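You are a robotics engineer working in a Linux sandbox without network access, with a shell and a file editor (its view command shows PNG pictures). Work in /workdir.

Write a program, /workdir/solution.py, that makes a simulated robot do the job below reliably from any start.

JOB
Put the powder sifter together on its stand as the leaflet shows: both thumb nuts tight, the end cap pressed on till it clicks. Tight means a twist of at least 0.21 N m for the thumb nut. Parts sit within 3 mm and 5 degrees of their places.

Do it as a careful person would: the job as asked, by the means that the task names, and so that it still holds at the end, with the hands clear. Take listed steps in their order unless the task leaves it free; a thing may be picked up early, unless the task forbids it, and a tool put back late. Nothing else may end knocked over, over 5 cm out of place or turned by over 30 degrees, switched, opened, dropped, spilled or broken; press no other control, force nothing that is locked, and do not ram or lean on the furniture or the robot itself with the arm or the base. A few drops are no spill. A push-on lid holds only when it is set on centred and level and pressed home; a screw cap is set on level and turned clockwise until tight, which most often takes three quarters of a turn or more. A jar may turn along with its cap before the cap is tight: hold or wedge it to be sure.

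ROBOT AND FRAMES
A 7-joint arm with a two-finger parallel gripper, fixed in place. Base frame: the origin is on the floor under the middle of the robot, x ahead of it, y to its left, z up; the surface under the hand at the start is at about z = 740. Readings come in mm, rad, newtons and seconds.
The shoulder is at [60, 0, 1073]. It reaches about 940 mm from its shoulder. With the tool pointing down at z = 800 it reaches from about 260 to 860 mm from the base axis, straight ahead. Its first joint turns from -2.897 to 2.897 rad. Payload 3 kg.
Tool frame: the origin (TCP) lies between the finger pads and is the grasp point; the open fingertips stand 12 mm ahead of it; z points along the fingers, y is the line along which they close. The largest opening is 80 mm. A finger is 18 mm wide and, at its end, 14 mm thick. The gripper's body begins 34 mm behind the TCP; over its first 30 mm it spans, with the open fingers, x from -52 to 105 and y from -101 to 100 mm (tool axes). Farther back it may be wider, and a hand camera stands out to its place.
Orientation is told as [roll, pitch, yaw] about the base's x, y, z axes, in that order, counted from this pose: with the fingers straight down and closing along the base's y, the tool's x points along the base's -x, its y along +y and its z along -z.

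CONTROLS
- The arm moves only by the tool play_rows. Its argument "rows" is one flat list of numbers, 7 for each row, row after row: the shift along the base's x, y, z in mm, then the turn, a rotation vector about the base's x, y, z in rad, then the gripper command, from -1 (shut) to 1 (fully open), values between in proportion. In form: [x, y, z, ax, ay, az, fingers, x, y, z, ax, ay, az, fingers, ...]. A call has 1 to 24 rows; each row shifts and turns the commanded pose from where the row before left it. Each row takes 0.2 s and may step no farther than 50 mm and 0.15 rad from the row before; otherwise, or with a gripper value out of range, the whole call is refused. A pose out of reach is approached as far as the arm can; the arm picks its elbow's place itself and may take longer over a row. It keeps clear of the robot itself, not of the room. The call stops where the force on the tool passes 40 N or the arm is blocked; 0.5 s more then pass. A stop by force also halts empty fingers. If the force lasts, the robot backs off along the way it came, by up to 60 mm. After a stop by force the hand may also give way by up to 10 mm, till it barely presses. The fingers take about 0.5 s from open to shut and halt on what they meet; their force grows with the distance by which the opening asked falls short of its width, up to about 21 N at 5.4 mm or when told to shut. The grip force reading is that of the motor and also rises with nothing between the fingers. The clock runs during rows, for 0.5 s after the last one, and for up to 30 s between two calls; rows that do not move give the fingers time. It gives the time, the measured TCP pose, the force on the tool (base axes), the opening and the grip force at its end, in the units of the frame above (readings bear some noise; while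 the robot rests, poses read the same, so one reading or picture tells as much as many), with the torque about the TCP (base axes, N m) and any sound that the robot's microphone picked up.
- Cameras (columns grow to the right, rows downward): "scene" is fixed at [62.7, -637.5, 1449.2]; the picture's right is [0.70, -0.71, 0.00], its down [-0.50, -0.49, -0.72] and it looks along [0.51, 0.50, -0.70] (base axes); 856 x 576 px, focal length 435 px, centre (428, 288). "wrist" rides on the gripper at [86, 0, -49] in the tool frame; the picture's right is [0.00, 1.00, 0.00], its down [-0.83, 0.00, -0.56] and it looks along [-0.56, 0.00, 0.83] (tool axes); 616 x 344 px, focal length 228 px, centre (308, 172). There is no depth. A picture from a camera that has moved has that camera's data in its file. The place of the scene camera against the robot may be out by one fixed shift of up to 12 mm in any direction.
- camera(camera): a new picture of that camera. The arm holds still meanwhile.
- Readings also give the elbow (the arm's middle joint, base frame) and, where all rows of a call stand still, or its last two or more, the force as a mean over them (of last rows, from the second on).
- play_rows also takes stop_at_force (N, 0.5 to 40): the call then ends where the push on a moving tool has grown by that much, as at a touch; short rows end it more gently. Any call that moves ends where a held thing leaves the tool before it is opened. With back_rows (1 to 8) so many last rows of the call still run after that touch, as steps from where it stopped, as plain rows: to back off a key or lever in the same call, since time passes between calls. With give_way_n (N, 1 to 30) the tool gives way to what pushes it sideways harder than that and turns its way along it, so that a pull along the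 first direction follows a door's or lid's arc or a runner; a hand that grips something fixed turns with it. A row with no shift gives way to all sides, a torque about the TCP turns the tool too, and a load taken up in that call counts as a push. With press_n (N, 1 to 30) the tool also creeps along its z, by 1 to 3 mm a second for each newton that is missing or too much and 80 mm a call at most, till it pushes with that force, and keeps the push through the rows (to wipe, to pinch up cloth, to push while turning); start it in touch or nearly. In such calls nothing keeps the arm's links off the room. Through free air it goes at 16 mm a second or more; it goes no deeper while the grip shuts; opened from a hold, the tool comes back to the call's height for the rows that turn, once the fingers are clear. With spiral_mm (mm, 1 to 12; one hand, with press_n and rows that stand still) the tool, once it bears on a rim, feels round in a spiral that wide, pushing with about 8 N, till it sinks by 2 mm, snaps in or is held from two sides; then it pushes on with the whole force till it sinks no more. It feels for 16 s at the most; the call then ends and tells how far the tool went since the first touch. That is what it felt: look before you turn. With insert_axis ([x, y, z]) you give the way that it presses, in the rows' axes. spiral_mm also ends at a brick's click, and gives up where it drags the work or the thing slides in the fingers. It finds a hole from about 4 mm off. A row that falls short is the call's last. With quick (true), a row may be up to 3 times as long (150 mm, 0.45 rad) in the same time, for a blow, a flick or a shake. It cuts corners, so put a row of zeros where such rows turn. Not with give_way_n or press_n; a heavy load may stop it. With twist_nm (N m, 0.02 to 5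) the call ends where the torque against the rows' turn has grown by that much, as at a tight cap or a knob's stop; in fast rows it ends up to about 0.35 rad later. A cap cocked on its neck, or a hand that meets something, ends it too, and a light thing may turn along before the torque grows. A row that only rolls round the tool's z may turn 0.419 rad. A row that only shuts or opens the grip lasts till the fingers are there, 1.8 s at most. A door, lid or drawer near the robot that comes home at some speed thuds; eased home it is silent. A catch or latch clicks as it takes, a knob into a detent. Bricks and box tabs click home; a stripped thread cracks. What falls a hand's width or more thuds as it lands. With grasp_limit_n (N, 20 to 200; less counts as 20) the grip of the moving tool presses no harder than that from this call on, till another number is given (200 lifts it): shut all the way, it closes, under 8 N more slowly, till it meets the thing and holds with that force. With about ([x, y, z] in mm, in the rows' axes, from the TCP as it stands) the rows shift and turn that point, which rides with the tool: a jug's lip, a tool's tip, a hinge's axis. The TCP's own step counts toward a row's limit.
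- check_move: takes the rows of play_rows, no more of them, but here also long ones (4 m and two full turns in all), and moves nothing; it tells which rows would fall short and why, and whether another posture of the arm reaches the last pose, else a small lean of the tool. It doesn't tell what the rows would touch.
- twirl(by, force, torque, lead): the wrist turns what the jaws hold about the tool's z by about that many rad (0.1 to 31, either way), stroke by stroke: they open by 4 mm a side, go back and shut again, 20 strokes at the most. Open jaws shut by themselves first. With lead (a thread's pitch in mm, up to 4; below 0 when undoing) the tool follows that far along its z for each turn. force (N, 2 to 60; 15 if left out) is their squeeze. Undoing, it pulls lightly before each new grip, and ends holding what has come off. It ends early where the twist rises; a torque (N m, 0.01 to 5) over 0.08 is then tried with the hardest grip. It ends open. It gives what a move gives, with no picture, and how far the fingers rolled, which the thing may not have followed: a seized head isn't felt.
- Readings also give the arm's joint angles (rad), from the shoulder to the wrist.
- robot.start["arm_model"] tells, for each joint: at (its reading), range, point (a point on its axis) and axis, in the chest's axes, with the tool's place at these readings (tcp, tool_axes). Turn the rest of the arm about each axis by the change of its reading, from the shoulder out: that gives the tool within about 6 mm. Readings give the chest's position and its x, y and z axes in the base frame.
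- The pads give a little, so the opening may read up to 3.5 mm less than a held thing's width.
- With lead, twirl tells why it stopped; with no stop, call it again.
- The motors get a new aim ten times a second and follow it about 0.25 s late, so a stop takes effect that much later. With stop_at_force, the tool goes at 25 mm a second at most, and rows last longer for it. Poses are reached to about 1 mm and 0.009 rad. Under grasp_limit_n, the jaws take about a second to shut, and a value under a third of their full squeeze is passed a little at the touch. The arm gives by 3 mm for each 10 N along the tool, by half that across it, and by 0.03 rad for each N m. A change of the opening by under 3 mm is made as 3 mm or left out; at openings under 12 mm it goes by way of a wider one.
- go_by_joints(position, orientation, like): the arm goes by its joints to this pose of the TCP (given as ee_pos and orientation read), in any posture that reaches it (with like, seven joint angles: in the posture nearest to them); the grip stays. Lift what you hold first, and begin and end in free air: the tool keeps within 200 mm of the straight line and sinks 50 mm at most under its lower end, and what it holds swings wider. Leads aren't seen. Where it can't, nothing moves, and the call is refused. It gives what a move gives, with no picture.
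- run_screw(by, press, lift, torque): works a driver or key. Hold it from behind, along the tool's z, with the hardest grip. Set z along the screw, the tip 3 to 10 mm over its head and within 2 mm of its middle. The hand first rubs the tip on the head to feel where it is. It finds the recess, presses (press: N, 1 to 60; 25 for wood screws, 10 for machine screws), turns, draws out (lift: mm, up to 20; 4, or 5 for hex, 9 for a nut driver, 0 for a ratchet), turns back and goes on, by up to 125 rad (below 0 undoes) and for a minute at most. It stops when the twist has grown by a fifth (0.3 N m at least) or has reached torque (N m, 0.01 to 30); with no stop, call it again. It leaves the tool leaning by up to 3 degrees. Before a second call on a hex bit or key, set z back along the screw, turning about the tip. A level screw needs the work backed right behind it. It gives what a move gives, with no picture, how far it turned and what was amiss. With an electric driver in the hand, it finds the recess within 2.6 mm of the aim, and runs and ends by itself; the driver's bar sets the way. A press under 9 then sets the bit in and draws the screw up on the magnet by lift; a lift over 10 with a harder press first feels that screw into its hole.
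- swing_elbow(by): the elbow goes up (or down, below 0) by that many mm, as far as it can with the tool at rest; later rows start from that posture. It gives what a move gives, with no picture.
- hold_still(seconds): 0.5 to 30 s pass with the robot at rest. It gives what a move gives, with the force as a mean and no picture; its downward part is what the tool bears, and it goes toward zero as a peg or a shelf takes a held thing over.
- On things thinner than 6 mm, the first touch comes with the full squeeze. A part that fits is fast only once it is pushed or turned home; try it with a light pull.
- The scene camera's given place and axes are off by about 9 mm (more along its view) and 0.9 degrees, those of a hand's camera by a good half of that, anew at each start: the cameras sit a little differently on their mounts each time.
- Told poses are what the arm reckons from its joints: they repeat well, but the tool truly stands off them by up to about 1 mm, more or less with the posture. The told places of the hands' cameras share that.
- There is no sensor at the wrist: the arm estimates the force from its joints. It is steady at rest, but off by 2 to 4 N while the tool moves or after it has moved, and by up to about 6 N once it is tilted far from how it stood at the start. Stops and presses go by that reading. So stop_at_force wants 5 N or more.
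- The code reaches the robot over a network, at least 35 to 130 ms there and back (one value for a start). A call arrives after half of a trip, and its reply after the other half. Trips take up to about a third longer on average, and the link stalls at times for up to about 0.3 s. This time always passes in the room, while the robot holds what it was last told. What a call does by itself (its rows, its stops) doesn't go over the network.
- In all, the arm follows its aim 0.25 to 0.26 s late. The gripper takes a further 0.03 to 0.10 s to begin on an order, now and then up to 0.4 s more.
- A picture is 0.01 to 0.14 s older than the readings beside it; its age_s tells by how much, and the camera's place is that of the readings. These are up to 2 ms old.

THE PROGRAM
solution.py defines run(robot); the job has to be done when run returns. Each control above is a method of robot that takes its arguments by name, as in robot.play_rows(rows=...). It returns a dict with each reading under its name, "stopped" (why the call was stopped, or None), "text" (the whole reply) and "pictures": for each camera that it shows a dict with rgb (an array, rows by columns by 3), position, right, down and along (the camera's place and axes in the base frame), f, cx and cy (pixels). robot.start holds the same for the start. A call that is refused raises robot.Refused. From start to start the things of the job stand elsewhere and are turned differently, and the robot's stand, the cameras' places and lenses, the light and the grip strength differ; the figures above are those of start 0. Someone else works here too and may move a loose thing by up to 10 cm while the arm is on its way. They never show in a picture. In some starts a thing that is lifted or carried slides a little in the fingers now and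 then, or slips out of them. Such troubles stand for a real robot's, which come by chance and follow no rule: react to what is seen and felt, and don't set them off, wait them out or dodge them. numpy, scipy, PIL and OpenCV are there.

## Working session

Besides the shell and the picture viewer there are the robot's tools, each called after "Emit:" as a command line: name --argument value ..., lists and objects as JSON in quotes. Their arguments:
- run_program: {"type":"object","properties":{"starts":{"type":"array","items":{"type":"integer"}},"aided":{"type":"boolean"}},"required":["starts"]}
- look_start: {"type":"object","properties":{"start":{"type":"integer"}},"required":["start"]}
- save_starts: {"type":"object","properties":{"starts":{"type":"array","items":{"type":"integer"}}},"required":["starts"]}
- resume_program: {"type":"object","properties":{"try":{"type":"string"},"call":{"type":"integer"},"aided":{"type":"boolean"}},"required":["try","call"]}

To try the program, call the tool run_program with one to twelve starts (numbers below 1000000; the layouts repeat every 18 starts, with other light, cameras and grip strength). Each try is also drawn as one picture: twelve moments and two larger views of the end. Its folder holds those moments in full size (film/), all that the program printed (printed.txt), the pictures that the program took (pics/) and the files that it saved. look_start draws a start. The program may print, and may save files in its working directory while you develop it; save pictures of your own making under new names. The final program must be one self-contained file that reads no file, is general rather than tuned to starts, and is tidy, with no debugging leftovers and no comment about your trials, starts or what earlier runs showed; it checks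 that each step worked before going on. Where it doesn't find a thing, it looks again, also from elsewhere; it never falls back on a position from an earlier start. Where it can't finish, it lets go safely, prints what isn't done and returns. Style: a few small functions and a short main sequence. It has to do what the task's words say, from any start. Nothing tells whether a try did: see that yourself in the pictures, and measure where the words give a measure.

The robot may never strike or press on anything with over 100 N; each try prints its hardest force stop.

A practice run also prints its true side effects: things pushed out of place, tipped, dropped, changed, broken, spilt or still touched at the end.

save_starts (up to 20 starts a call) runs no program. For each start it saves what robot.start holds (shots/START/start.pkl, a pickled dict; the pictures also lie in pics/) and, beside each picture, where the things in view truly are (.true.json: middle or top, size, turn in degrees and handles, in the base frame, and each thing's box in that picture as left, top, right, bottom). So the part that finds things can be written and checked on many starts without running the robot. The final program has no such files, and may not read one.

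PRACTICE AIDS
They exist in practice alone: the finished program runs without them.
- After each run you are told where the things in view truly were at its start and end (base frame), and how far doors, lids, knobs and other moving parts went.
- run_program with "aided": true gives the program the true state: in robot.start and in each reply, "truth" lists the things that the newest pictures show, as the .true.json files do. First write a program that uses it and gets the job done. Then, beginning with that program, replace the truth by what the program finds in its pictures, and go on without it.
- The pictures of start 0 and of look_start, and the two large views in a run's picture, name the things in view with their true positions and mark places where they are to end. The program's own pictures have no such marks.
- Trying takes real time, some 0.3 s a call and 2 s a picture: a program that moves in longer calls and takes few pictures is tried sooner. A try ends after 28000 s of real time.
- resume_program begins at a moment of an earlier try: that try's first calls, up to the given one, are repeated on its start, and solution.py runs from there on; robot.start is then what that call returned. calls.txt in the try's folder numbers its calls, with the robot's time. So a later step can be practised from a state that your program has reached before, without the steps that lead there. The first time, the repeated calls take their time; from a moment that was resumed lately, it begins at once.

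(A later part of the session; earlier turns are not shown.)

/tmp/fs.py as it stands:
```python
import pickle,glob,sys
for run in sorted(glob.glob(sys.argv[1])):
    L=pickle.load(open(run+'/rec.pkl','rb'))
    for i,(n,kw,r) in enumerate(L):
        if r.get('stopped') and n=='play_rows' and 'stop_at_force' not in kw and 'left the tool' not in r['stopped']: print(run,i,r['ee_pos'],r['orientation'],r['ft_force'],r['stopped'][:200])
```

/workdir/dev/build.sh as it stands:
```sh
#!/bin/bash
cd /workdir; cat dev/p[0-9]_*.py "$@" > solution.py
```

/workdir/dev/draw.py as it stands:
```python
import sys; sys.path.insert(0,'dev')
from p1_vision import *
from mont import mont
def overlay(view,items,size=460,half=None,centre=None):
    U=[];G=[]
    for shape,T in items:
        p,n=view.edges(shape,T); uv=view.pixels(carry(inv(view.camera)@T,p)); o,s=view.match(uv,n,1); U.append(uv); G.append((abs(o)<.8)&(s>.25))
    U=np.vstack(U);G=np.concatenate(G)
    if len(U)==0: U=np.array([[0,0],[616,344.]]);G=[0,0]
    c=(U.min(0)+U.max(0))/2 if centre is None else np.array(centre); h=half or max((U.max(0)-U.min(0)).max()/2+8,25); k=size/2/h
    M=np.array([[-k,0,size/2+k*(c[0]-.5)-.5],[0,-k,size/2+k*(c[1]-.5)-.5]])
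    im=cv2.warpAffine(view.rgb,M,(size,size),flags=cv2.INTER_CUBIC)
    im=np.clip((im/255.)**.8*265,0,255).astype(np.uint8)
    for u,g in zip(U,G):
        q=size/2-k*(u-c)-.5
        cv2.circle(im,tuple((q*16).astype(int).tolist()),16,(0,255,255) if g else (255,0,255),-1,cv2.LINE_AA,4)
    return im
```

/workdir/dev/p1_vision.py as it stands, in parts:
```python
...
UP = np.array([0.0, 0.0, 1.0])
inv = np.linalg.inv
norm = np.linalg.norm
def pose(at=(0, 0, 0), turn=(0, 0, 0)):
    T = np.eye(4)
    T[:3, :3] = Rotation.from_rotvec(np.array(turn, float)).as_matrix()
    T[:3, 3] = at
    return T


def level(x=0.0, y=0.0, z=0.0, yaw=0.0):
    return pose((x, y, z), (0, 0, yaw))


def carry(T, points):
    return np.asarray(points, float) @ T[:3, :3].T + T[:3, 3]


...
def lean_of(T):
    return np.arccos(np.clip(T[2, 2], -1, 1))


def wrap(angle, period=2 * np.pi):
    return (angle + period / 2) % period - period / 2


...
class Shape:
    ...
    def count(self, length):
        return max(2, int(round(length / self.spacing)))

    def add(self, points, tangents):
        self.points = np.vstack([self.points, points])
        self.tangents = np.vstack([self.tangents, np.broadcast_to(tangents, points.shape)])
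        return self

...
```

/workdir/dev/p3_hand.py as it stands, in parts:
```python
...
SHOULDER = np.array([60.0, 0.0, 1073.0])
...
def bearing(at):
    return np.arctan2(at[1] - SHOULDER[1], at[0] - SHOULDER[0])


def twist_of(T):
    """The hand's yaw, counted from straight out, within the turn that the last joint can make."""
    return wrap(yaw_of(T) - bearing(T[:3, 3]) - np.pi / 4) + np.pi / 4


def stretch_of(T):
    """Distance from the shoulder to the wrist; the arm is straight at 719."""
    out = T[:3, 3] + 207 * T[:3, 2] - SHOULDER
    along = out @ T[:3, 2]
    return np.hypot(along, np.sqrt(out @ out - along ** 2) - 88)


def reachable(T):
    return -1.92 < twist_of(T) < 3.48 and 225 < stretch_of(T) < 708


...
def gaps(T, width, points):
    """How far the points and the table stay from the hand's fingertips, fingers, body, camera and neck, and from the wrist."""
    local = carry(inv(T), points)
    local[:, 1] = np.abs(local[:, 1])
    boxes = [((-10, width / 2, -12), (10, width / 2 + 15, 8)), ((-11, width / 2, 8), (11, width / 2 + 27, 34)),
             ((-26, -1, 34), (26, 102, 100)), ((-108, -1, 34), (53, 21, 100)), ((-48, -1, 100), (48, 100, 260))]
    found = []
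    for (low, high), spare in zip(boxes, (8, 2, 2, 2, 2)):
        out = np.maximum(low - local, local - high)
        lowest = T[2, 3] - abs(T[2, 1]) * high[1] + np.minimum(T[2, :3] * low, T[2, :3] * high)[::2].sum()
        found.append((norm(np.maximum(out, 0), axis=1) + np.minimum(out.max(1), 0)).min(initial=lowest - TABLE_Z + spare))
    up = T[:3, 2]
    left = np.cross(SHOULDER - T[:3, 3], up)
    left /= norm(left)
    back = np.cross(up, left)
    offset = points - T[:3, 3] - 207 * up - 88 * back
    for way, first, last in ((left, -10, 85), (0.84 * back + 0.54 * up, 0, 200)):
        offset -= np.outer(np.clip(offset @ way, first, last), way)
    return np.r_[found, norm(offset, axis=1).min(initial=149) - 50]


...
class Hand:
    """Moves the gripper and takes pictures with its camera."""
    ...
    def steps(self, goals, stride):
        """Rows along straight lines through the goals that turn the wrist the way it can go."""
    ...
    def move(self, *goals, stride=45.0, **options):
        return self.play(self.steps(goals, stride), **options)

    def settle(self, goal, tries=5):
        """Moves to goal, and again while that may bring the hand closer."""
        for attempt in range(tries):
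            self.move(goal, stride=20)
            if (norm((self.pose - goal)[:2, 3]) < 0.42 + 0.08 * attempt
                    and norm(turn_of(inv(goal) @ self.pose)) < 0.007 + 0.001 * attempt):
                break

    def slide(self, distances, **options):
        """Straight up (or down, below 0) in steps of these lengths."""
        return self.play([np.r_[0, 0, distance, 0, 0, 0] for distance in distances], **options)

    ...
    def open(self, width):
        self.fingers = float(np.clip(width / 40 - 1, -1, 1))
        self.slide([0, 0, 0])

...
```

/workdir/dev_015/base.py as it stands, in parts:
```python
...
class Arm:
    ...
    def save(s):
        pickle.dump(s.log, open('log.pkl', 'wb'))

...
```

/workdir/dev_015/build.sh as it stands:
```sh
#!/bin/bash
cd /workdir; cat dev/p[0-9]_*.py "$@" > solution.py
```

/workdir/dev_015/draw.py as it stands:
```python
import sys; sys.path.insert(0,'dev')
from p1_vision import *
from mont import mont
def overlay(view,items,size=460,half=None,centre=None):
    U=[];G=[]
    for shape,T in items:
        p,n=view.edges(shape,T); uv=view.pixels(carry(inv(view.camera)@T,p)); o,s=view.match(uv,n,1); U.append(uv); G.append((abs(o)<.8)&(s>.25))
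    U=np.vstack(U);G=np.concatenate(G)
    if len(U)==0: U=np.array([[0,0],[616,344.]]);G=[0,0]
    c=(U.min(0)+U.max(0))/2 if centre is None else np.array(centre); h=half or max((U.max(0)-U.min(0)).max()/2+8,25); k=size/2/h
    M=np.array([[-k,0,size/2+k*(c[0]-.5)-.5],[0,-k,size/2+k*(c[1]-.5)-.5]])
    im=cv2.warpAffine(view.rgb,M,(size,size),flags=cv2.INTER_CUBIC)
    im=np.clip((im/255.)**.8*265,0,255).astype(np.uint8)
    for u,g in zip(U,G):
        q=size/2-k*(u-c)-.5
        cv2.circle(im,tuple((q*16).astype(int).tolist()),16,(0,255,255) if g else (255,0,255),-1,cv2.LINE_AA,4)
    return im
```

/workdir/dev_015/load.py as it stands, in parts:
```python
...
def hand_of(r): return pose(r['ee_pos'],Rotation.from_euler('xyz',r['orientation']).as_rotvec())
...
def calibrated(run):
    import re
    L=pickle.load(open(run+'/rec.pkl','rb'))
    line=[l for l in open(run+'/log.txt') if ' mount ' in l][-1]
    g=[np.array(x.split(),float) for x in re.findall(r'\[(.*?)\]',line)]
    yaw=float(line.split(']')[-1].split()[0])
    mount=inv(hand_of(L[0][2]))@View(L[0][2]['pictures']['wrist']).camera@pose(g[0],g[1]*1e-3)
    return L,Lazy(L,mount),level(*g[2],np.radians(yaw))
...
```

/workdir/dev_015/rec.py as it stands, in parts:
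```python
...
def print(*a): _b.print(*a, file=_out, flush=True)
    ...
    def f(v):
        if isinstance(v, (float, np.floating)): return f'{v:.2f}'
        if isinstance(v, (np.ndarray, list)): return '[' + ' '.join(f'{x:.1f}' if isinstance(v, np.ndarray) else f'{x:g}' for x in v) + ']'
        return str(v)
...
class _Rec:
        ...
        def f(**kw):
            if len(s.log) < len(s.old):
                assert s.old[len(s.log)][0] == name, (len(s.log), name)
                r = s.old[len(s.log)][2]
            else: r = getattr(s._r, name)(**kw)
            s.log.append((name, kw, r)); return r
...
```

```bash
cd /workdir && cat > dev/rsum.sh <<'E'
#!/bin/bash
for d in "$@"; do echo "== $d"; grep -E "TROUBLE|strays|INSPECT|turn |over |taken|release|RIGHT|Stopped|Error|together|line " $d/log.txt | sed 's/  */ /g; s/; the commanded pose.*//' | cut -c1-${W:-190}; done
E
chmod +x dev/rsum.sh; dev/rsum.sh runs/017_*; python3 /tmp/fs.py 'runs/017_*'
```

```text
== runs/017_start85
 32 TROUBLE TIPPED on purpose
 41 strays catch cup [317. -47.]0.61 [855. 675.]0.56 [ 560. -375.]0.43 [ 371. -131.]0.42
 55 INSPECT truth catch cup [376 -112 770] 180 est 89.41 off [501.0 780.2 -1.3]
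 55 RIGHTING catch cup
 55 TROUBLE the hand cannot get at the fallen catch cup
 63 strays catch cup [317. -50.]0.61 [855. 675.]0.56 [ 569. -375.]0.45 [ 371. -131.]0.41
 91 INSPECT truth catch cup [376 -112 770] 180 est 0.28 off [0.2 -0.9 -0.4]
129 TROUBLE TIPPED on purpose
151 strays hopper cradle [395. 187.]0.45 [819. 342.]0.03
158 INSPECT truth hopper cradle [397 187 758] 11 est 10.65 off [1.3 0.3 0.6]
158 strays thumb nut [530. 108.]0.86 [531. 327.]0.70 [480. 210.]0.67 [392. 130.]0.66
165 INSPECT truth thumb nut [394 128 748] 0 est 45.89 off [137.9 -18.4 2.9]
165 strays end cap
165 INSPECT truth end cap [430 202 747] 0 est -1 off [-430.0 -202.0 -747.0]
165 RIGHTING hopper cradle
165 turn 12.41 gaps [9.0 12.0 34.0 34.0 64.8 99.0] [10.5 24.5 50.5 50.5 116.5 99.0] leans 10.65 0.00 left 0.00 twist -0.32 width 10.50
169 over 0.90 [0.4 0.1 35.7] [0.1 -0.1 0.2] [0.073 0.169 0.218 2.759 -1.086 0.206 1.265]
173 taken 10.40
175 release 10.40 [-0.2 0.8 -0.1] None
183 INSPECT truth hopper cradle [455 -179 746] 0 est 0.23 off [0.6 -0.9 0.3]
183 RIGHTING thumb nut
183 TROUBLE the hand cannot get at the fallen thumb nut
191 strays hopper cradle [ 458. -183.]0.55 [819. 348.]0.04 [813. 435.]0.03 [819. 453.]0.01
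197 INSPECT truth hopper cradle [455 -179 746] 0 est 0.15 off [0.8 -0.9 0.3]
234 TROUBLE TIPPED on purpose
251 strays sifter hopper [ 815. -363.]0.46 [507. 507.]0.37 [858. 678.]0.30 [839. 69.]0.24
265 INSPECT truth sifter hopper [511 501 780] 49 est 49.13 off [1.2 0.2 1.1]
265 RIGHTING sifter hopper
265 turn 28.01 gaps [7.8 7.5 19.7 18.3 82.7 99.0] [63.5 75.9 95.2 67.1 149.7 99.0] leans 29.09 20.05 left 0.00 twist 1.86 width 3.50
269 over 0.95 [0.1 0.0 35.0] [-0.2 -0.0 0.1] [0.878 0.578 0.096 1.916 -0.848 0.773 -1.098]
273 taken 3.60
275 release 3.40 [-0.5 -0.4 -0.8] None
283 INSPECT truth sifter hopper [527 470 776] 0 est 0.09 off [1.2 -0.7 0.6]
314 TROUBLE the arm was stopped on its way (stopped in row 14: the force on the tool passed its limit at 40 N (the readings are from after the stop)
330 strays sieve disc [315. 331.]0.67 [395. 31.]0.58 [317. -47.]0.56 [ 554. -384.]0.40
344 INSPECT truth sieve disc [395 28 759] 0 est 0.12 off [0.4 -0.5 0.1]
382 TROUBLE TIPPED on purpose
405 strays sifter paddle [585. 525.]0.68
412 INSPECT truth sifter paddle [561 511 748] 89 est 89.97 off [1.7 -0.0 0.6]
412 RIGHTING sifter paddle
412 turn 202.34 gaps [7.8 12.9 27.1 9.5 50.6 38.6] [50.6 58.5 67.3 11.4 100.6 99.0] leans 41.84 42.97 left 5.16 twist 2.88 width 9
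418 over 0.77 [-0.1 -0.2 34.9] [-0.0 0.1 -0.2] [0.684 0.77 0.075 1.761 -2.199 0.215 -0.815]
419 TROUBLE the fingers do not get round the fallen sifter paddle
441 strays sifter paddle [585. 525.]0.68
448 INSPECT truth sifter paddle [561 511 748] 89 est 90.11 off [1.9 -0.2 0.5]
448 RIGHTING sifter paddle
448 turn 204.14 gaps [7.9 13.0 26.8 9.3 50.5 38.2] [50.6 58.5 67.3 11.4 100.6 99.0] leans 41.98 42.97 left 5.16 twist 2.88 width 9
454 over 0.75 [-0.2 0.4 34.0] [-0.1 -0.2 -0.1] [0.679 0.77 0.08 1.763 -2.192 0.222 -0.829]
455 TROUBLE the fingers do not get round the fallen sifter paddle
477 strays sifter paddle [585. 525.]0.67
484 INSPECT truth sifter paddle [561 511 748] 89 est 90.08 off [1.8 -0.2 0.3]
484 RIGHTING sifter paddle
484 turn 202.72 gaps [8.0 13.1 26.5 9.4 48.8 39.2] [50.6 58.6 67.4 11.5 100.7 99.0] leans 41.95 42.97 left 5.16 twist 2.87 width 9
490 over 0.82 [0.1 0.1 34.5] [0.2 -0.1 -0.5] [0.723 0.771 0.028 1.752 -2.168 0.185 -0.813]
491 TROUBLE the fingers do not get round the fallen sifter paddle
513 strays sifter paddle [585. 525.]0.67 [710. -78.]0.08
520 INSPECT truth sifter paddle [561 511 748] 89 est 89.90 off [1.8 -0.1 0.6]
520 RIGHTING sifter paddle
520 turn 201.03 gaps [7.8 12.9 27.1 9.5 49.2 39.3] [50.6 58.5 67.3 11.5 100.6 99.0] leans 41.78 42.97 left 5.16 twist 2.87 width 9
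526 over 0.86 [-0.4 0.1 34.6] [0.1 0.1 -0.2] [0.677 0.771 0.077 1.758 -2.19 0.208 -0.826]
527 TROUBLE the fingers do not get round the fallen sifter paddle
549 strays sifter paddle [585. 525.]0.67
557 INSPECT truth sifter paddle [561 511 748] 89 est 91.98 off [1.1 -0.9 0.3]
557 RIGHTING sifter paddle
557 turn 234.98 gaps [8.4 13.6 23.2 7.5 52.1 35.1] [50.5 58.5 67.3 11.4 100.5 99.0] leans 43.89 42.97 left 5.16 twist 2.91 width 9
562 over 0.85 [-118.7 68.2 153.1] [21.2 -31.1 -46.2] [2.857 -1.374 -1.529 1.721 -1.56 1.613 -1.365]
562 TROUBLE the fingers do not get round the fallen sifter paddle
Stopped: the fingers do not get round the fallen sifter paddle. Not done: sifter paddle, bridge bar, thumb nut, thumb nut, sifter crank, end cap.
== runs/017_start86
 48 TROUBLE TIPPED on purpose
 71 strays catch cup [ 166. 1117.]0.52 [775. 242.]0.41 [805. 480.]0.30 [-200. 799.]0.13
 78 INSPECT truth catch cup [109 187 73] 90 est 88.68 off [79.0 926.1 695.3]
 78 RIGHTING catch cup
 78 TROUBLE the hand cannot get at the fallen catch cup
 99 strays catch cup [ 163. 1119.]0.48 [777. 244.]0.41 [805. 480.]0.31 [434. 241.]0.19
106 INSPECT truth catch cup [109 187 73] 90 est 90.61 off [76.5 940.5 694.1]
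106 RIGHTING catch cup
106 TROUBLE the hand cannot get at the fallen catch cup
127 strays catch cup [ 163. 1119.]0.49 [773. 240.]0.44 [803. 482.]0.32 [438. 245.]0.18
134 INSPECT truth catch cup [109 187 73] 90 est 91.24 off [76.4 938.5 693.6]
134 RIGHTING catch cup
134 TROUBLE the hand cannot get at the fallen catch cup
155 strays catch cup [394. 277.]0.50 [ 168. 1115.]0.46 [773. 240.]0.44 [805. 480.]0.30
169 INSPECT truth catch cup [109 187 73] 90 est 89.73 off [80.3 926.2 695.4]
169 RIGHTING catch cup
169 TROUBLE the hand cannot get at the fallen catch cup
190 strays catch cup [ 166. 1117.]0.45 [782. 249.]0.43 [805. 480.]0.27 [438. 249.]0.19
197 INSPECT truth catch cup [109 187 73] 90 est 91.09 off [79.7 943.9 694.9]
197 RIGHTING catch cup
197 TROUBLE the hand cannot get at the fallen catch cup
Stopped: the hand cannot get at the fallen catch cup. Not done: catch cup, hopper cradle, sifter hopper, sieve disc, sifter paddle, bridge bar, thumb nut, thumb nut, sifter crank, end cap.
runs/017_start85 314 [454.7, 165.9, 854.8] [0.002, -0.002, 0.135] [-1.6, 0.1, 1.9] stopped in row 14: the force on the tool passed its limit at 40 N (the readings are from after the stop); the commanded pose is now the measured one
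```

```bash
cd /workdir && cat > dev/calls.py <<'E'
import pickle,sys
L=pickle.load(open(sys.argv[1]+'/rec.pkl','rb'))
for i in eval(sys.argv[2]):
    n,kw,r=L[i]
    print(i,n,len(kw.get('rows',[]))//7,{k:v for k,v in kw.items() if k!='rows'},*[r.get(k,'') for k in ('ee_pos','orientation','ft_force','gripper_width','joint angles')],(r.get('stopped') or '')[:110],r.get('heard') or '')
E
python3 dev/calls.py runs/017_start85 "[*range(413,421),*range(555,564)]"; ls runs/017_start85/film
```

```text
413 play_rows 24 {} [531.4, 506.4, 870.6] [0.005, 0.452, 2.096] [-0.1, -0.7, -0.9] 29.3 [0.833, 0.789, 0.119, 1.408, -0.536, 1.199, -0.908]  
414 play_rows 16 {} [516.4, 486.0, 795.0] [0.007, 0.733, -2.602] [-0.1, -0.2, 0.3] 29.3 [0.705, 0.723, 0.056, 1.81, -2.15, 0.206, -0.85]  
415 camera 0 {'camera': 'wrist'}       
416 play_rows 1 {} [525.6, 489.2, 784.4] [0.002, 0.738, -2.606] [1.7, -1.5, -0.9] 29.3 [0.691, 0.766, 0.065, 1.763, -2.173, 0.206, -0.84]  
417 play_rows 1 {} [527.1, 489.0, 783.1] [-0.004, 0.745, -2.61] [-0.4, -0.7, -1.1] 29.3 [0.681, 0.771, 0.075, 1.758, -2.201, 0.213, -0.815]  
418 play_rows 1 {} [526.1, 489.4, 783.6] [-0.004, 0.745, -2.61] [1.2, 0.1, -0.9] 29.3 [0.684, 0.77, 0.075, 1.761, -2.199, 0.215, -0.815]  
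419 play_rows 9 {'stop_at_force': 10} [536.3, 498.8, 770.6] [-0.002, 0.74, -2.595] [1.4, 0.2, 0.1] 29.3 [0.707, 0.831, 0.044, 1.682, -2.176, 0.183, -0.838] stopped in row 7: the arm was blocked; the commanded pose is now the measured one 
420 play_rows 3 {} [536.4, 498.7, 770.6] [0.0, 0.74, -2.595] [1.4, 0.2, 0.1] 39.3 [0.707, 0.831, 0.044, 1.682, -2.175, 0.183, -0.838]  
555 play_rows 24 {} [567.0, 431.9, 988.3] [-0.005, 0.054, 2.667] [0.8, -0.9, 0.7] 79.6 [2.857, -1.255, -1.56, 1.62, -1.307, 1.574, -1.33]  
556 play_rows 5 {} [566.3, 432.4, 988.1] [-0.012, 0.052, 2.599] [1.6, -0.3, 0.1] 79.6 [2.855, -1.189, -1.613, 1.628, -1.244, 1.513, -1.272]  
557 camera 0 {'camera': 'wrist'}       
558 play_rows 20 {} [566.3, 432.5, 988.0] [-0.014, 0.07, 2.616] [1.7, 0.3, -2.0] 28.7 [2.855, -1.182, -1.614, 1.637, -1.257, 1.511, -1.285]  
559 camera 0 {'camera': 'wrist'}       
560 play_rows 14 {} [565.8, 432.8, 984.2] [-0.014, 0.084, 2.641] [-0.5, -0.6, -0.1] 28.7 [2.855, -1.206, -1.602, 1.644, -1.293, 1.524, -1.295]  
561 play_rows 13 {} [562.3, 435.6, 968.9] [-0.014, 0.138, 2.719] [2.0, -0.3, 0.6] 28.7 [2.855, -1.264, -1.581, 1.684, -1.403, 1.546, -1.328]  
562 play_rows 12 {} [560.0, 437.9, 953.4] [-0.009, 0.194, 2.8] [0.3, -1.0, 0.3] 28.7 [2.857, -1.374, -1.529, 1.721, -1.56, 1.613, -1.365]  
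563 play_rows 3 {} [559.9, 438.0, 953.4] [-0.009, 0.194, 2.8] [0.3, -0.9, 0.2] 38.8 [2.857, -1.372, -1.529, 1.721, -1.56, 1.613, -1.365]  
00_0s.png
01_49s.png
02_99s.png
03_146s.png
04_222s.png
05_345s.png
06_501s.png
07_746s.png
08_873s.png
09_979s.png
10_1205s.png
11_1379s.png
```

View /workdir/runs/017_start85/film.png

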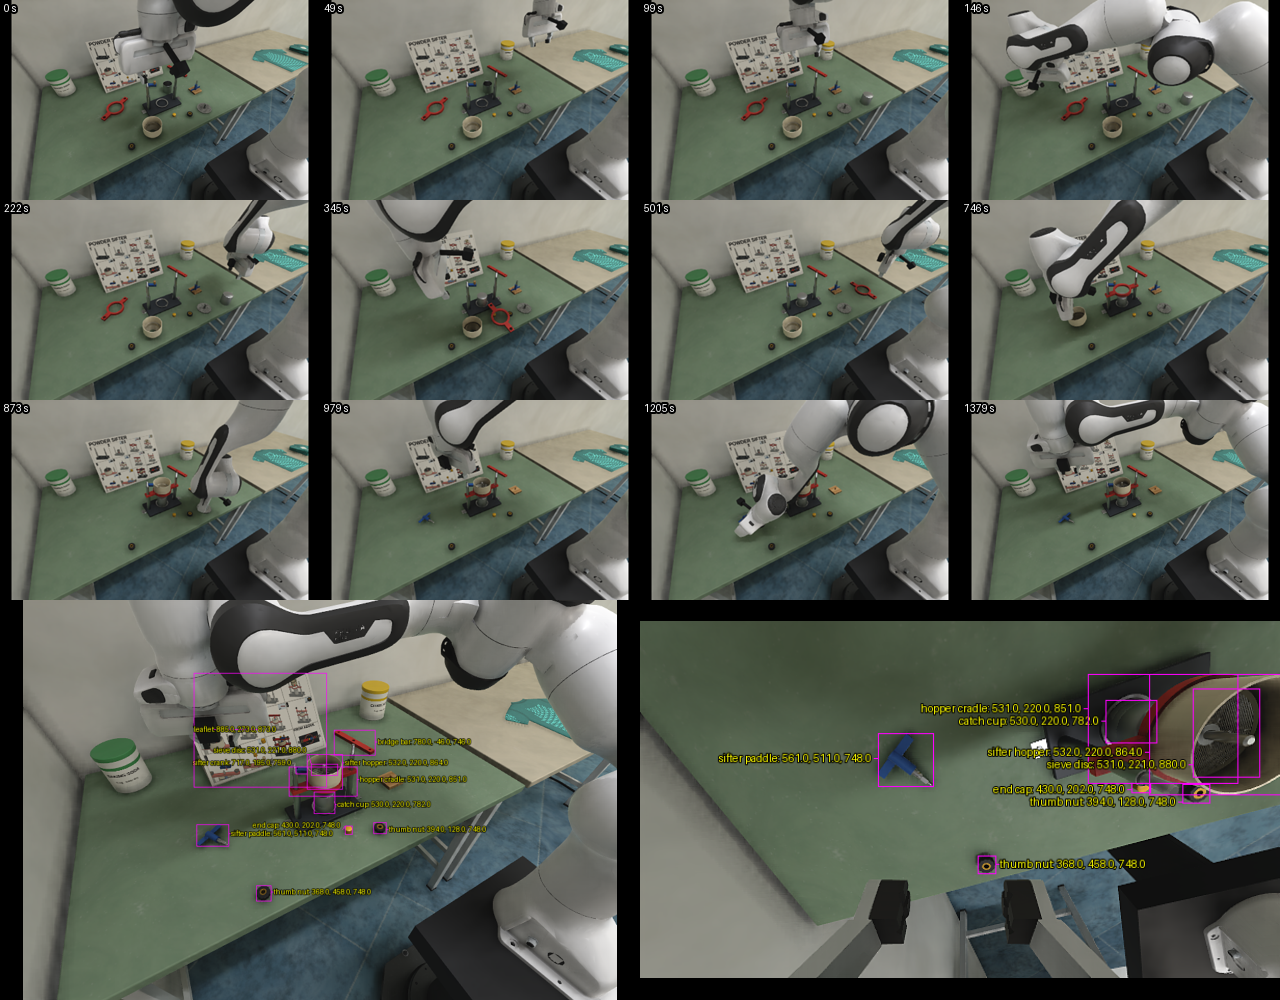

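```bash
cd /workdir && cat > solution.py <<'E'
import numpy as np, pickle
def run(robot):
    L = pickle.load(open('/workdir/runs/017_start85/rec.pkl', 'rb'))
    rows = L[419][1]['rows']
    print(np.round(rows[:7], 3))
    r = robot.check_move(rows=rows); print(r.keys(), r['text'])
    for k in range(0, len(rows), 7):
        r = robot.play_rows(rows=rows[k:k + 7], stop_at_force=10); print(r['clock'], r['ee_pos'], r['orientation'], r['ft_force'], r['wrist_torque'], r['joint angles'], r['elbow'], r['stopped'])
        if r['stopped']: break
    robot.camera(camera='scene'); robot.camera(camera='wrist')
E
```

```text
(no output)
```

Emit:
resume_program --try "017_start85" --call 418

```text
start 85: the program ran to its end; ended at 1008 s after 9 calls; force stops 1, the hardest at 40 N; side effects: none; picture: runs/018_start85/film.png
truly, at the start (base frame, mm): catch cup middle [620.0, 132.0, 770.0], turned 88.0 degrees; hopper cradle middle [627.0, 460.0, 746.0], turned 122.0 degrees; sifter hopper middle [391.0, 347.0, 776.0], turned 92.0 degrees; sieve disc middle [394.0, 28.0, 759.0], turned -86.0 degrees; sifter paddle middle [538.0, -24.0, 788.0], turned -87.0 degrees; bridge bar middle [780.0, -46.0, 746.0], turned 13.0 degrees; sifter crank middle [717.0, 195.0, 759.0], turned -119.0 degrees; thumb nut middle [368.0, 458.0, 748.0], turned -52.0 degrees; thumb nut middle [394.0, 128.0, 748.0], turned -136.0 degrees; end cap middle [430.0, 202.0, 748.0], turned 18.0 degrees
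truly, at the end (base frame, mm): catch cup middle [530.0, 220.0, 782.0], turned -56.0 degrees; hopper cradle middle [531.0, 219.0, 851.0], turned 90.0 degrees; sifter hopper middle [460.0, 501.0, 783.0], turned -86.0 degrees; sieve disc middle [398.0, 27.0, 759.0], turned -86.0 degrees; sifter paddle middle [538.0, -24.0, 788.0], turned -89.0 degrees; bridge bar middle [780.0, -46.0, 746.0], turned 13.0 degrees; sifter crank middle [717.0, 195.0, 759.0], turned -119.0 degrees; thumb nut middle [368.0, 458.0, 748.0], turned -52.0 degrees; thumb nut middle [394.0, 128.0, 748.0], turned -136.0 degrees; end cap middle [430.0, 202.0, 748.0], turned 18.0 degrees; peg block middle [538.0, -24.0, 754.0], turned -87.0 degrees; leaflet middle [885.0, 273.0, 873.0], turned -87.0 degrees
[ 2.264  1.32  -2.861 -0.    -0.     0.    -0.275]
dict_keys(['stopped', 'text', 'every row is in reach', 'pictures']) every row is in reach
1003.5 [503.1, 123.9, 942.3] [0.642, 0.707, -1.194] [-0.6, 0.0, 0.5] [-0.14, -0.05, -0.03] [1.876, -0.747, -2.018, 2.344, -2.351, -0.346, -2.775] [203.0, -207.1, 1280.8] None
1004.3 [504.8, 125.0, 938.8] [0.649, 0.7, -1.19] [0.1, 1.1, -0.6] [-0.07, -0.09, 0.08] [1.881, -0.763, -2.021, 2.342, -2.358, -0.33, -2.784] [205.0, -210.0, 1276.9] None
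1005.1 [508.1, 125.9, 936.2] [0.651, 0.7, -1.188] [0.1, -0.7, 0.3] [0.05, -0.08, 0.01] [1.897, -0.771, -2.032, 2.33, -2.358, -0.325, -2.784] [209.2, -210.1, 1274.0] None
1006.0 [510.1, 127.9, 933.6] [0.651, 0.7, -1.188] [1.0, -0.5, 0.8] [-0.01, 0.05, 0.27] [1.909, -0.78, -2.037, 2.325, -2.36, -0.319, -2.786] [212.3, -210.1, 1270.9] None
1006.8 [511.1, 127.5, 931.5] [0.653, 0.7, -1.189] [-3.4, -3.4, 5.9] [-0.12, 0.05, -0.1] [1.911, -0.792, -2.042, 2.32, -2.363, -0.314, -2.789] [213.1, -212.2, 1268.0] None
1008.0 [511.1, 127.6, 931.7] [0.653, 0.7, -1.189] [-1.4, -1.8, 2.1] [0.01, -0.09, 0.04] [1.913, -0.789, -2.042, 2.32, -2.363, -0.316, -2.787] [213.1, -212.0, 1269.0] stopped in row 1: the force on the tool changed by as much as was asked; the commanded pose now lies on the row's line, as far along as the tool got
```

```bash
cd /workdir && cat > /tmp/x.py <<'E'


def run(robot):
    hand = Hand(robot); hand.fingers = -0.27
    def show(tag): r = hand.reply; print(tag, r['clock'], r['ee_pos'], r['orientation'], r['ft_force'], r['joint angles'], (r['stopped'] or '')[:60])
    goal = pose((546.5, 501.3, 757.5), Rotation.from_euler('xyz', [-0.004, 0.745, -2.61]).as_rotvec())
    goal = pose((-60, 60, 0)) @ goal
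    hand.move(level(*goal[:2, 3], 1000, 1.0)); show('up')
    hand.move(level(*goal[:2, 3], 900, 2.0), goal @ pose(50 * UP)); show('over')
    hand.settle(goal @ pose(35 * UP), 3); show('settled')
    rows = [float(v) for s in hand.steps([goal], 4) for v in (*s, -0.27)]
    print(robot.check_move(rows=rows)['text'])
    hand.move(goal, stride=4, stop_at_force=10); show('down'); print((inv(goal) @ hand.pose)[:3, 3])
    hand.move(goal, stride=4, stop_at_force=10); show('down'); print((inv(goal) @ hand.pose)[:3, 3])
    hand.move(goal, stride=4); show('down'); print((inv(goal) @ hand.pose)[:3, 3])
    hand.slide([30, 30]); show('up')
E
dev/build.sh /tmp/x.py
```

```text
(no output)
```

Emit:
run_program --starts '[85]'

```text
start 85: the program ran to its end; ended at 16 s after 11 calls; force stops 0; side effects: none; picture: runs/019_start85/film.png
truly, at the start (base frame, mm): catch cup middle [620.0, 132.0, 770.0], turned 88.0 degrees; hopper cradle middle [627.0, 460.0, 746.0], turned 122.0 degrees; sifter hopper middle [391.0, 347.0, 776.0], turned 92.0 degrees; sieve disc middle [394.0, 28.0, 759.0], turned -86.0 degrees; sifter paddle middle [538.0, -24.0, 788.0], turned -87.0 degrees; bridge bar middle [780.0, -46.0, 746.0], turned 13.0 degrees; sifter crank middle [717.0, 195.0, 759.0], turned -119.0 degrees; thumb nut middle [368.0, 458.0, 748.0], turned -52.0 degrees; thumb nut middle [394.0, 128.0, 748.0], turned -136.0 degrees; end cap middle [430.0, 202.0, 748.0], turned 18.0 degrees
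truly, at the end (base frame, mm): catch cup middle [620.0, 132.0, 770.0], turned 88.0 degrees; hopper cradle middle [627.0, 460.0, 746.0], turned 122.0 degrees; sifter hopper middle [391.0, 347.0, 776.0], turned 92.0 degrees; sieve disc middle [394.0, 28.0, 759.0], turned -86.0 degrees; sifter paddle middle [538.0, -24.0, 788.0], turned -87.0 degrees; bridge bar middle [780.0, -46.0, 746.0], turned 13.0 degrees; sifter crank middle [717.0, 195.0, 759.0], turned -119.0 degrees; thumb nut middle [368.0, 458.0, 748.0], turned -52.0 degrees; thumb nut middle [394.0, 128.0, 748.0], turned -136.0 degrees; end cap middle [430.0, 202.0, 748.0], turned 18.0 degrees
up 2.3 [486.6, 561.6, 999.7] [0.005, -0.002, 1.005] [-0.3, -0.1, -0.9] [0.85, 0.552, 0.089, 1.471, -0.047, 1.121, -0.059] 
over 8.7 [457.7, 544.2, 793.3] [-0.017, 0.749, -2.62] [-1.6, 0.5, -0.7] [1.066, 0.745, -0.194, 1.784, -2.007, 0.171, -0.74] 
settled 11.2 [466.1, 549.9, 783.7] [-0.011, 0.738, -2.609] [-1.3, 0.1, 0.3] [1.058, 0.791, -0.197, 1.733, -1.97, 0.15, -0.785] 
every row is in reach
down 13.7 [487.0, 561.0, 757.4] [-0.005, 0.749, -2.615] [0.3, -0.7, -1.8] [1.031, 0.895, -0.188, 1.618, -1.944, 0.152, -0.808] 
[-0.13723968  0.51310004 -0.26056405]
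down 14.5 [486.2, 561.3, 757.1] [-0.005, 0.749, -2.615] [0.0, -1.2, -1.9] [1.031, 0.897, -0.188, 1.618, -1.946, 0.154, -0.806] 
[ 0.46128264 -0.15159599 -0.11931882]
down 15.3 [486.8, 561.2, 757.6] [0.002, 0.742, -2.601] [0.7, 0.4, -1.3] [1.031, 0.897, -0.194, 1.616, -1.927, 0.141, -0.834] 
[-0.22062899  0.23854002 -0.06649441]
up 16.4 [486.3, 560.8, 816.8] [0.002, 0.74, -2.601] [-1.1, -0.6, -0.1] [1.056, 0.759, -0.229, 1.724, -1.742, 0.113, -1.035]
```

```bash
cd /workdir && cat > dev/fk.py <<'E'
exec(open('/workdir/dev/load.py').read())
def fk(start,q):
    m=start['arm_model']; T=pose(start['chest position']); P=[];A=[]
    for p,a,q0,qi in zip(m['point'],m['axis'],m['at'],q):
        P.append(carry(T,p)); A.append(T[:3,:3]@a)
        T=T@pose(p)@pose(turn=np.array(a)*(qi-q0))@pose(-np.array(p))
    return np.array(P),np.array(A),carry(T,m['tcp'])
if __name__=='__main__':
    L,D,stand=calibrated(sys.argv[1])
    for c in eval(sys.argv[2]):
        P,A,tcp=fk(L[0][2],L[c][2]['joint angles']); print(c,tcp.round(),L[c][2]['ee_pos']); print('elbow',P[3].round(),'W',P[4].round(),'j7',P[6].round(),'ax5',A[4].round(2),'ax6',A[5].round(2))
        for x in (-80,80):
            top=carry(stand,(x,0,192)); d=top-P[4]; print(' post top',top.round(),'rel W: along forearm',(d@A[4]).round(),'along ax6',(d@A[5]).round(),'third',(d@np.cross(A[4],A[5])).round())
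E
python3 dev/fk.py runs/017_start85 "[418,419,455]"
```

```text
418 [526. 490. 783.] [526.1, 489.4, 783.6]
elbow [ 272.  181. 1242.] W [476. 385. 976.] j7 [467. 455. 857.] ax5 [ 0.4   0.42 -0.82] ax6 [-0.11 -0.86 -0.49]
 post top [531. 299. 932.] rel W: along forearm 21.0 along ax6 89.0 third -61.0
 post top [530. 139. 932.] rel W: along forearm -46.0 along ax6 227.0 third -107.0
419 [536. 500. 771.] [536.3, 498.8, 770.6]
elbow [ 277.  190. 1225.] W [488. 393. 963.] j7 [479. 464. 845.] ax5 [ 0.42  0.41 -0.81] ax6 [-0.12 -0.86 -0.5 ]
 post top [531. 299. 932.] rel W: along forearm 4.0 along ax6 91.0 third -58.0
 post top [530. 139. 932.] rel W: along forearm -63.0 along ax6 228.0 third -107.0
455 [539. 500. 766.] [538.1, 499.5, 765.0]
elbow [ 283.  188. 1221.] W [488. 393. 957.] j7 [480. 465. 839.] ax5 [ 0.4   0.42 -0.81] ax6 [-0.14 -0.85 -0.51]
 post top [531. 299. 932.] rel W: along forearm -3.0 along ax6 86.0 third -61.0
 post top [530. 139. 932.] rel W: along forearm -71.0 along ax6 222.0 third -112.0
```

View /workdir/runs/017_start85/film/10_1205s.png

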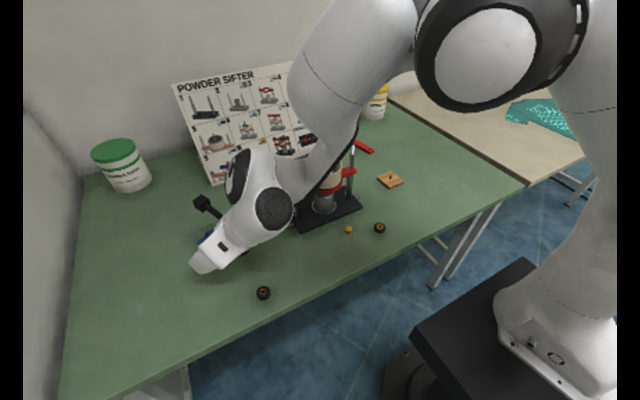

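```bash
cd /workdir && python3 - <<'E'
def sub(path, a, b):
    s=open(path).read(); assert s.count(a)==1, (path,a,s.count(a)); open(path,'w').write(s.replace(a,b))
P3='dev/p3_hand.py'
sub(P3,'''def reachable(T):
    return -1.92 < twist_of(T) < 3.48 and 225 < stretch_of(T) < 708
''','''def arm_at(T):
    """With the elbow up: the wrist's place, its hinge, the way from it to the elbow, and how far the hinge is swivelled."""
    up, top = T[:3, 2], T[:3, 3] + 207 * T[:3, 2]
    out, left, _ = level(yaw=bearing(top))[:3, :3].T
    reach, stretch = top - 88 * out - SHOULDER, np.clip(stretch_of(T), 225, 715)
    rise = min(np.arccos((stretch ** 2 + 47600) / (786 * stretch)) + 0.21 - np.arctan2(reach[2], reach @ out), 1.4)
    forearm = np.sin(rise) * UP - np.cos(rise) * out
    hinge = np.cross(forearm, up) / norm(np.cross(forearm, up))
    return top + 88 * np.cross(up, hinge), hinge, forearm, np.arctan2(hinge @ np.cross(forearm, left), hinge @ left)


def reachable(T):
    _, hinge, _, swivel = arm_at(T)
    twist = twist_of(T) + wrap(np.arctan2(hinge @ T[:3, 0], hinge @ T[:3, 1]) - twist_of(T))
    return all(-1.92 < t < 3.48 for t in (twist, twist_of(T))) and abs(swivel) < 1.15 and 225 < stretch_of(T) < 708
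''')
s=open(P3).read(); a=s.index("    up = T[:3, 2]\n    left = np.cross"); b=s.index("        offset -= np.outer")
s=s[:a]+'''    wrist, hinge, forearm, _ = arm_at(T)
    offset = points - wrist
    for way, first, last in ((hinge, -10, 85), (forearm, 0, 200)):
'''+s[b:]
open(P3,'w').write(s)
E
cat > /tmp/a.py <<'E'
__name__='x'
exec(open('/workdir/dev/fk.py').read())
rows=[]
for run in sorted(glob.glob('runs/01[2-7]_*')):
    try: L=pickle.load(open(run+'/rec.pkl','rb'))
    except Exception: continue
    for i,(n,kw,r) in enumerate(L):
        if n=='play_rows':
            T=hand_of(r); q=r['joint angles']; W,h,f,s=arm_at(T); P,A,_=fk(L[0][2],q)
            tw=twist_of(T) + wrap(np.arctan2(h @ T[:3, 0], h @ T[:3, 1]) - twist_of(T))
            rows.append((int(run[5:8]),int(run[-2:]),i,lean_of(T),s,q[4],q[2],q[5],tw+q[6],twist_of(T)+q[6],norm(W-P[4]),h@A[5],f@A[4],reachable(T),T[2,3],stretch_of(T)))
R=np.array(rows,float); np.save('/tmp/R.npy',R)
print(len(R)); np.set_printoptions(precision=2)
for lo,hi in ((0,.03),(.03,.3),(.3,.6),(.6,2)):
    m=(R[:,3]>=lo)&(R[:,3]<hi)&(R[:,13]>0); print(lo,hi,m.sum(),'W err',np.percentile(R[m,10],[50,90,99,100]),'q7 err',np.percentile(abs(R[m,8]),[50,90,99]),'old',np.percentile(abs(R[m,9]),[50,90,99]),'h',np.median(R[m,11]),'f',np.median(R[m,12]),'q3',np.percentile(abs(R[m,6]),[50,90,99]))
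bad=R[R[:,13]==0]
seen=set()
for b in bad:
    if (b[0],b[1],b[2]//15) not in seen: print(b)
    seen.add((b[0],b[1],b[2]//15))
E
python3 /tmp/a.py | head -70
```

```text
5733
0 0.03 4099 W err [ 5.53 18.83 33.82 69.58] q7 err [0.06 0.21 0.39] old [0.06 0.21 0.38] h 0.9980582983789983 f -0.9993910339661954 q3 [0.18 0.53 0.74]
0.03 0.3 1269 W err [ 4.44 13.58 44.44 95.03] q7 err [0.05 0.16 0.51] old [0.09 0.26 0.63] h 0.9986855037425504 f -0.9984855698880797 q3 [0.21 0.52 1.01]
0.3 0.6 203 W err [ 7.53 23.81 37.13 45.35] q7 err [0.08 0.27 0.42] old [0.18 0.36 0.75] h 0.9964667687173485 f -0.9957526413879133 q3 [0.2  0.61 0.76]Traceback (most recent call last):
  File "/tmp/a.py", line 15, in <module>
    m=(R[:,3]>=lo)&(R[:,3]<hi)&(R[:,13]>0); print(lo,hi,m.sum(),'W err',np.percentile(R[m,10],[50,90,99,100]),'q7 err',np.percentile(abs(R[m,8]),[50,90,99]),'old',np.percentile(abs(R[m,9]),[50,90,99]),'h',np.median(R[m,11]),'f',np.median(R[m,12]),'q3',np.percentile(abs(R[m,6]),[50,90,99]))
                                                                        ~~~~~~~~~~~~~^^^^^^^^^^^^^^^^^^^^^^^^
    return _quantile_unchecked(
        a, q, axis, out, overwrite_input, method, keepdims, weights)
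    return _ureduce(a,
                    func=_quantile_ureduce_func,
    ...<5 lines>...
                    overwrite_input=overwrite_input,
                    method=method)
    r = func(a, **kwargs)
    result = _quantile(arr,
                       quantiles=q,
    ...<2 lines>...
                       out=out,
                       weights=wgt)
    slices_having_nans = np.isnan(arr[-1, ...])
                                  ~~~^^^^^^^^^
IndexError: index -1 is out of bounds for axis 0 with size 0
```

```bash
cd /workdir && cat > /tmp/b.py <<'E'
import numpy as np
np.set_printoptions(precision=2,suppress=True,linewidth=200)
R=np.load('/tmp/R.npy')
print('run start call lean swivel q5 q3 q6 tw+q7 old Werr h f reach z stretch')
bad=R[(R[:,13]==0)|(abs(R[:,6])>.9)|(abs(R[:,5])>1.1)]
seen=set()
for b in bad:
    if (b[0],b[1],b[2]//25) not in seen: print(b)
    seen.add((b[0],b[1],b[2]//25))
E
python3 /tmp/b.py | head -70
```

```text
run start call lean swivel q5 q3 q6 tw+q7 old Werr h f reach z stretch
[  12.     39.     22.      0.28    0.16   -0.32    0.19    1.88    0.01    0.05    1.21    1.     -0.99    0.   1049.3   719.13]
[  12.     40.     22.      0.28    0.24   -0.56    0.39    1.8     0.04    0.1     2.95    1.     -0.99    0.   1049.5   718.83]
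[  12.     41.      9.      0.     -0.     -0.48    0.91    1.13    0.29    0.29   25.13    0.96   -0.96    1.   1010.1   584.72]
[  12.     42.     22.      0.28    0.12   -0.36    0.3     1.9     0.04    0.06    3.48    1.     -0.99    0.   1049.1   719.07]
[  12.     43.     22.      0.28    0.05   -0.04   -0.01    1.93   -0.01    0.      1.59    1.     -0.99    0.   1049.3   719.22]
[  12.     46.      7.      0.01    0.01   -0.08    1.02    0.91    0.05    0.06    4.95    1.     -1.      1.   1010.5   471.  ]
[  12.     47.     22.      0.28    0.01   -0.08    0.09    1.94    0.01    0.02    1.38    1.     -0.99    0.   1049.5   719.29]
[  12.     48.     22.      0.27    0.11   -0.38    0.33    1.92    0.04    0.06    3.11    1.     -0.99    0.   1049.2   719.06]
[  12.     49.     22.      0.28   -0.11   -0.05    0.2     1.88    0.05    0.02    4.64    1.     -0.99    0.   1049.    719.74]
[  12.     52.      9.      0.      0.     -0.41    0.98    1.05    0.26    0.27   23.82    0.97   -0.97    1.   1010.4   544.93]
[  13.     53.     23.      0.28   -0.29    0.31   -0.05    1.12   -0.     -0.18    0.8     1.     -1.      0.   1050.8   646.73]
[  13.     54.     22.      0.28    0.23   -0.07   -0.2     1.78   -0.06    0.      4.92    1.     -0.99    0.   1049.5   719.67]
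[  13.     54.     69.      0.28    0.23   -0.     -0.27    1.79   -0.07   -0.01    6.64    1.     -0.99    0.   1049.    719.2 ]
[  14.     55.      9.      0.01    0.     -0.51    0.91    1.17    0.3     0.3    25.66    0.96   -0.96    1.   1009.2   596.16]
[ 14.    55.    45.     0.25  -0.35  -0.05   1.02   0.73   0.31  -0.02  26.85   0.95  -0.98   1.   964.2  476.63]
[  14.     56.     22.      0.28   -0.18    0.1     0.12    1.71    0.03   -0.02    2.05    1.     -1.      0.   1049.2   712.13]
[  14.     56.    212.      0.28   -0.19    0.03    0.22    1.7     0.06    0.      5.14    1.     -1.      0.   1049.5   711.18]
[  14.     58.     22.      0.28    0.23   -0.37    0.16    1.81   -0.      0.06    0.37    1.     -0.99    0.   1047.8   719.25]
[  14.     59.     22.      0.27    0.15   -0.1    -0.07    1.81   -0.02    0.01    2.48    1.     -1.      0.   1049.2   718.1 ]
[  14.     59.     53.      0.28    0.15    0.     -0.19    1.89   -0.05   -0.01    4.41    1.     -0.99    0.   1050.2   719.49]
[  14.     59.    266.      0.28    0.17    0.03   -0.25    1.84   -0.06   -0.02    4.48    1.     -0.99    0.   1049.9   719.67]
[  14.     59.    375.      0.28    0.15    0.05   -0.25    1.87   -0.06   -0.02    4.49    1.     -0.99    0.   1051.    719.45]
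[  14.     59.    404.      0.28    0.16    0.07   -0.27    1.87   -0.06   -0.03    6.27    1.     -0.99    0.   1050.8   719.38]
[  14.     59.    512.      0.28    0.16    0.03   -0.24    1.86   -0.06   -0.02    5.63    1.     -0.99    0.   1050.2   719.1 ]
[  14.     59.    621.      0.27    0.15    0.04   -0.23    1.88   -0.05   -0.02    4.45    1.     -0.99    0.   1050.5   718.97]
[  15.     61.     22.      0.28    0.05    0.07   -0.14    1.97   -0.03   -0.02    2.81    1.     -0.98    0.   1049.4   718.05]
[  15.     62.    152.      0.28   -0.29    0.43   -0.22    1.22   -0.05   -0.23    4.55    1.     -1.      0.   1050.8   659.55]
[  15.     64.     22.      0.27    0.2    -0.22    0.02    1.81   -0.01    0.03    1.02    1.     -0.99    0.   1050.5   719.  ]
[  15.     65.     22.      0.28    0.01    0.01   -0.02    1.95   -0.     -0.      1.26    1.     -0.99    0.   1049.1   718.89]
[  15.     66.     22.      0.28    0.11   -0.03   -0.11    1.89   -0.03   -0.01    2.27    1.     -0.99    0.   1049.2   719.49]
[  15.     67.     22.      0.28   -0.07    0.41   -0.41    1.93   -0.06   -0.08    4.81    1.     -0.99    0.   1050.2   718.98]
[  15.     70.     22.      0.28    0.06   -0.18    0.15    1.93    0.02    0.03    1.45    1.     -0.99    0.   1049.2   719.  ]
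[  15.     71.     23.      0.28   -0.28    0.29   -0.      1.12    0.01   -0.17    1.11    1.     -1.      0.   1050.5   646.33]
[  15.     72.     22.      0.28    0.23   -0.07   -0.19    1.78   -0.06    0.01    5.16    1.     -0.99    0.   1048.    719.56]
[  16.     75.      7.      0.01    0.     -0.21    1.19    0.95    0.15    0.15   12.85    0.99   -0.99    1.   1009.4   482.69]
[ 16.    75.   145.     0.24  -1.3    0.68   0.3    0.07   0.68  -0.68  59.29   0.77  -0.99   0.   772.2  373.28]
[  16.     76.     22.      0.28    0.23   -0.34    0.13    1.79   -0.      0.06    0.52    1.     -0.99    0.   1048.7   719.21]
[ 16.    77.   121.     0.24   2.16   0.31  -0.04  -0.06  -2.41  -0.24 164.03  -0.74  -1.     0.   779.7  375.61]
[ 16.    77.   125.     0.24   2.84   0.31   0.    -0.11  -3.09  -0.24 175.74  -1.    -1.     0.   758.5  380.84]
[  16.     78.      9.      0.01    0.01   -0.44    0.94    1.09    0.28    0.28   23.73    0.96   -0.97    1.   1010.4   563.31]
[  16.     79.     22.      0.28    0.06   -0.08    0.02    1.96   -0.01    0.01    0.76    1.     -0.98    0.   1048.3   718.21]
[  16.     80.     23.      0.28   -0.29    0.27    0.04    1.19    0.02   -0.15    2.54    1.     -1.      0.   1049.8   662.61]
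[  16.     81.     22.      0.28   -0.19    0.03    0.22    1.69    0.06    0.      5.68    1.     -1.      0.   1049.4   710.54]
[  16.     82.     22.      0.27    0.2    -0.23    0.03    1.85   -0.02    0.03    1.69    1.     -0.99    0.   1049.4   718.76]
[  16.     84.     22.      0.28    0.11   -0.05   -0.07    1.89   -0.02   -0.      2.5     1.     -0.99    0.   1050.2   719.2 ]
[ 17.    85.    28.     1.04   2.49  -2.56  -0.38   0.75  -0.11   2.57   9.11   0.99  -0.98   0.   878.8  235.14]
[ 17.    85.    64.     0.01  -0.01  -0.7   -1.05   0.51   0.49   0.47  42.07   0.88  -0.97   1.   870.5  232.79]
[ 17.    85.    83.     0.     0.     1.03  -1.11   1.03  -0.6   -0.6   51.93   0.83  -0.85   1.   855.2  536.48]
[  17.     85.    143.      0.28   -0.07    0.3    -0.28    1.94   -0.04   -0.05    3.06    1.     -0.99    0.   1049.3   719.02]
[ 17.    85.   168.     0.19   1.09  -1.1    0.21   0.21  -0.23   0.95  20.02   0.97  -1.     1.   802.6  270.89]
[ 17.    85.   230.     1.14   2.56  -2.51   0.09   0.64  -0.21   2.39  18.75   0.98  -0.97   0.   879.6  465.2 ]
[  17.     85.    250.      0.28   -0.27    0.14    0.18    1.54    0.04   -0.05    4.8     1.     -1.      0.   1049.8   711.99]
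[ 17.    85.   339.     0.01  -0.01  -0.6   -1.36   0.47   0.43   0.42  38.     0.91  -0.98   1.   864.6  278.81]
[ 17.    85.   378.     1.07   2.52  -0.18  -1.11  -0.58  -1.59   0.94 126.12  -0.02  -0.64   0.   879.5  488.22]
[ 17.    85.   414.     0.73   2.49  -2.15   0.06   0.21  -0.5    2.01  43.53   0.88  -0.97   0.   795.   498.94]
[  17.     85.    433.      0.28   -0.07    0.28   -0.25    1.92   -0.03   -0.05    2.37    1.     -0.99    0.   1050.4   719.17]
[ 17.    85.   450.     0.73   2.48  -2.14   0.09   0.22  -0.52   1.99  45.23   0.87  -0.97   0.   794.9  499.23]
[ 17.    85.   486.     0.73   2.54  -2.2    0.04   0.18  -0.49   2.07  42.35   0.88  -0.97   0.   795.5  497.48]
[  17.     85.    505.      0.27   -0.07    0.24   -0.21    1.91   -0.03   -0.05    2.11    1.     -0.99    0.   1049.4   718.96]
[ 17.    85.   525.     0.74   2.56  -2.21   0.08   0.21  -0.52   2.06  45.31   0.87  -0.97   0.   783.4  510.16]
[  17.     85.    550.      0.11    0.12   -0.64   -1.89    1.14    0.34    0.44   28.89    0.94   -0.95    1.   1001.9   517.51]
[  17.     86.     22.      0.28    0.2    -0.44    0.28    1.85    0.02    0.07    2.53    1.     -0.99    0.   1049.2   718.91]
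[ 17.    86.    44.     1.28   2.5   -2.57  -0.26   1.08   0.     2.7    0.86   1.    -1.     0.   880.3  247.56]
[  17.     86.     63.      0.28    0.2     0.07   -0.32    1.82   -0.08   -0.03    6.65    1.     -0.99    0.   1049.3   719.49]
[ 17.    86.    75.     0.01  -0.     0.21  -0.21   1.29  -0.05  -0.05   5.18   1.    -1.     0.   855.5  717.79]
[ 17.    86.   101.     0.    -0.    -0.03   0.03   1.42   0.01   0.01   0.59   1.    -1.     0.   930.7  718.76]
[ 17.    86.   129.     0.    -0.    -0.02   0.02   1.44   0.     0.     0.61   1.    -0.99   0.   927.9  719.26]
[ 17.    86.   156.     0.07   0.13  -0.36  -1.21   0.61   0.14   0.28  12.62   0.99  -1.     1.   916.4  352.74]
[  17.     86.    182.      0.28    0.2     0.16   -0.43    1.81   -0.1    -0.05    8.23    1.     -0.99    0.   1048.9   719.25]
```

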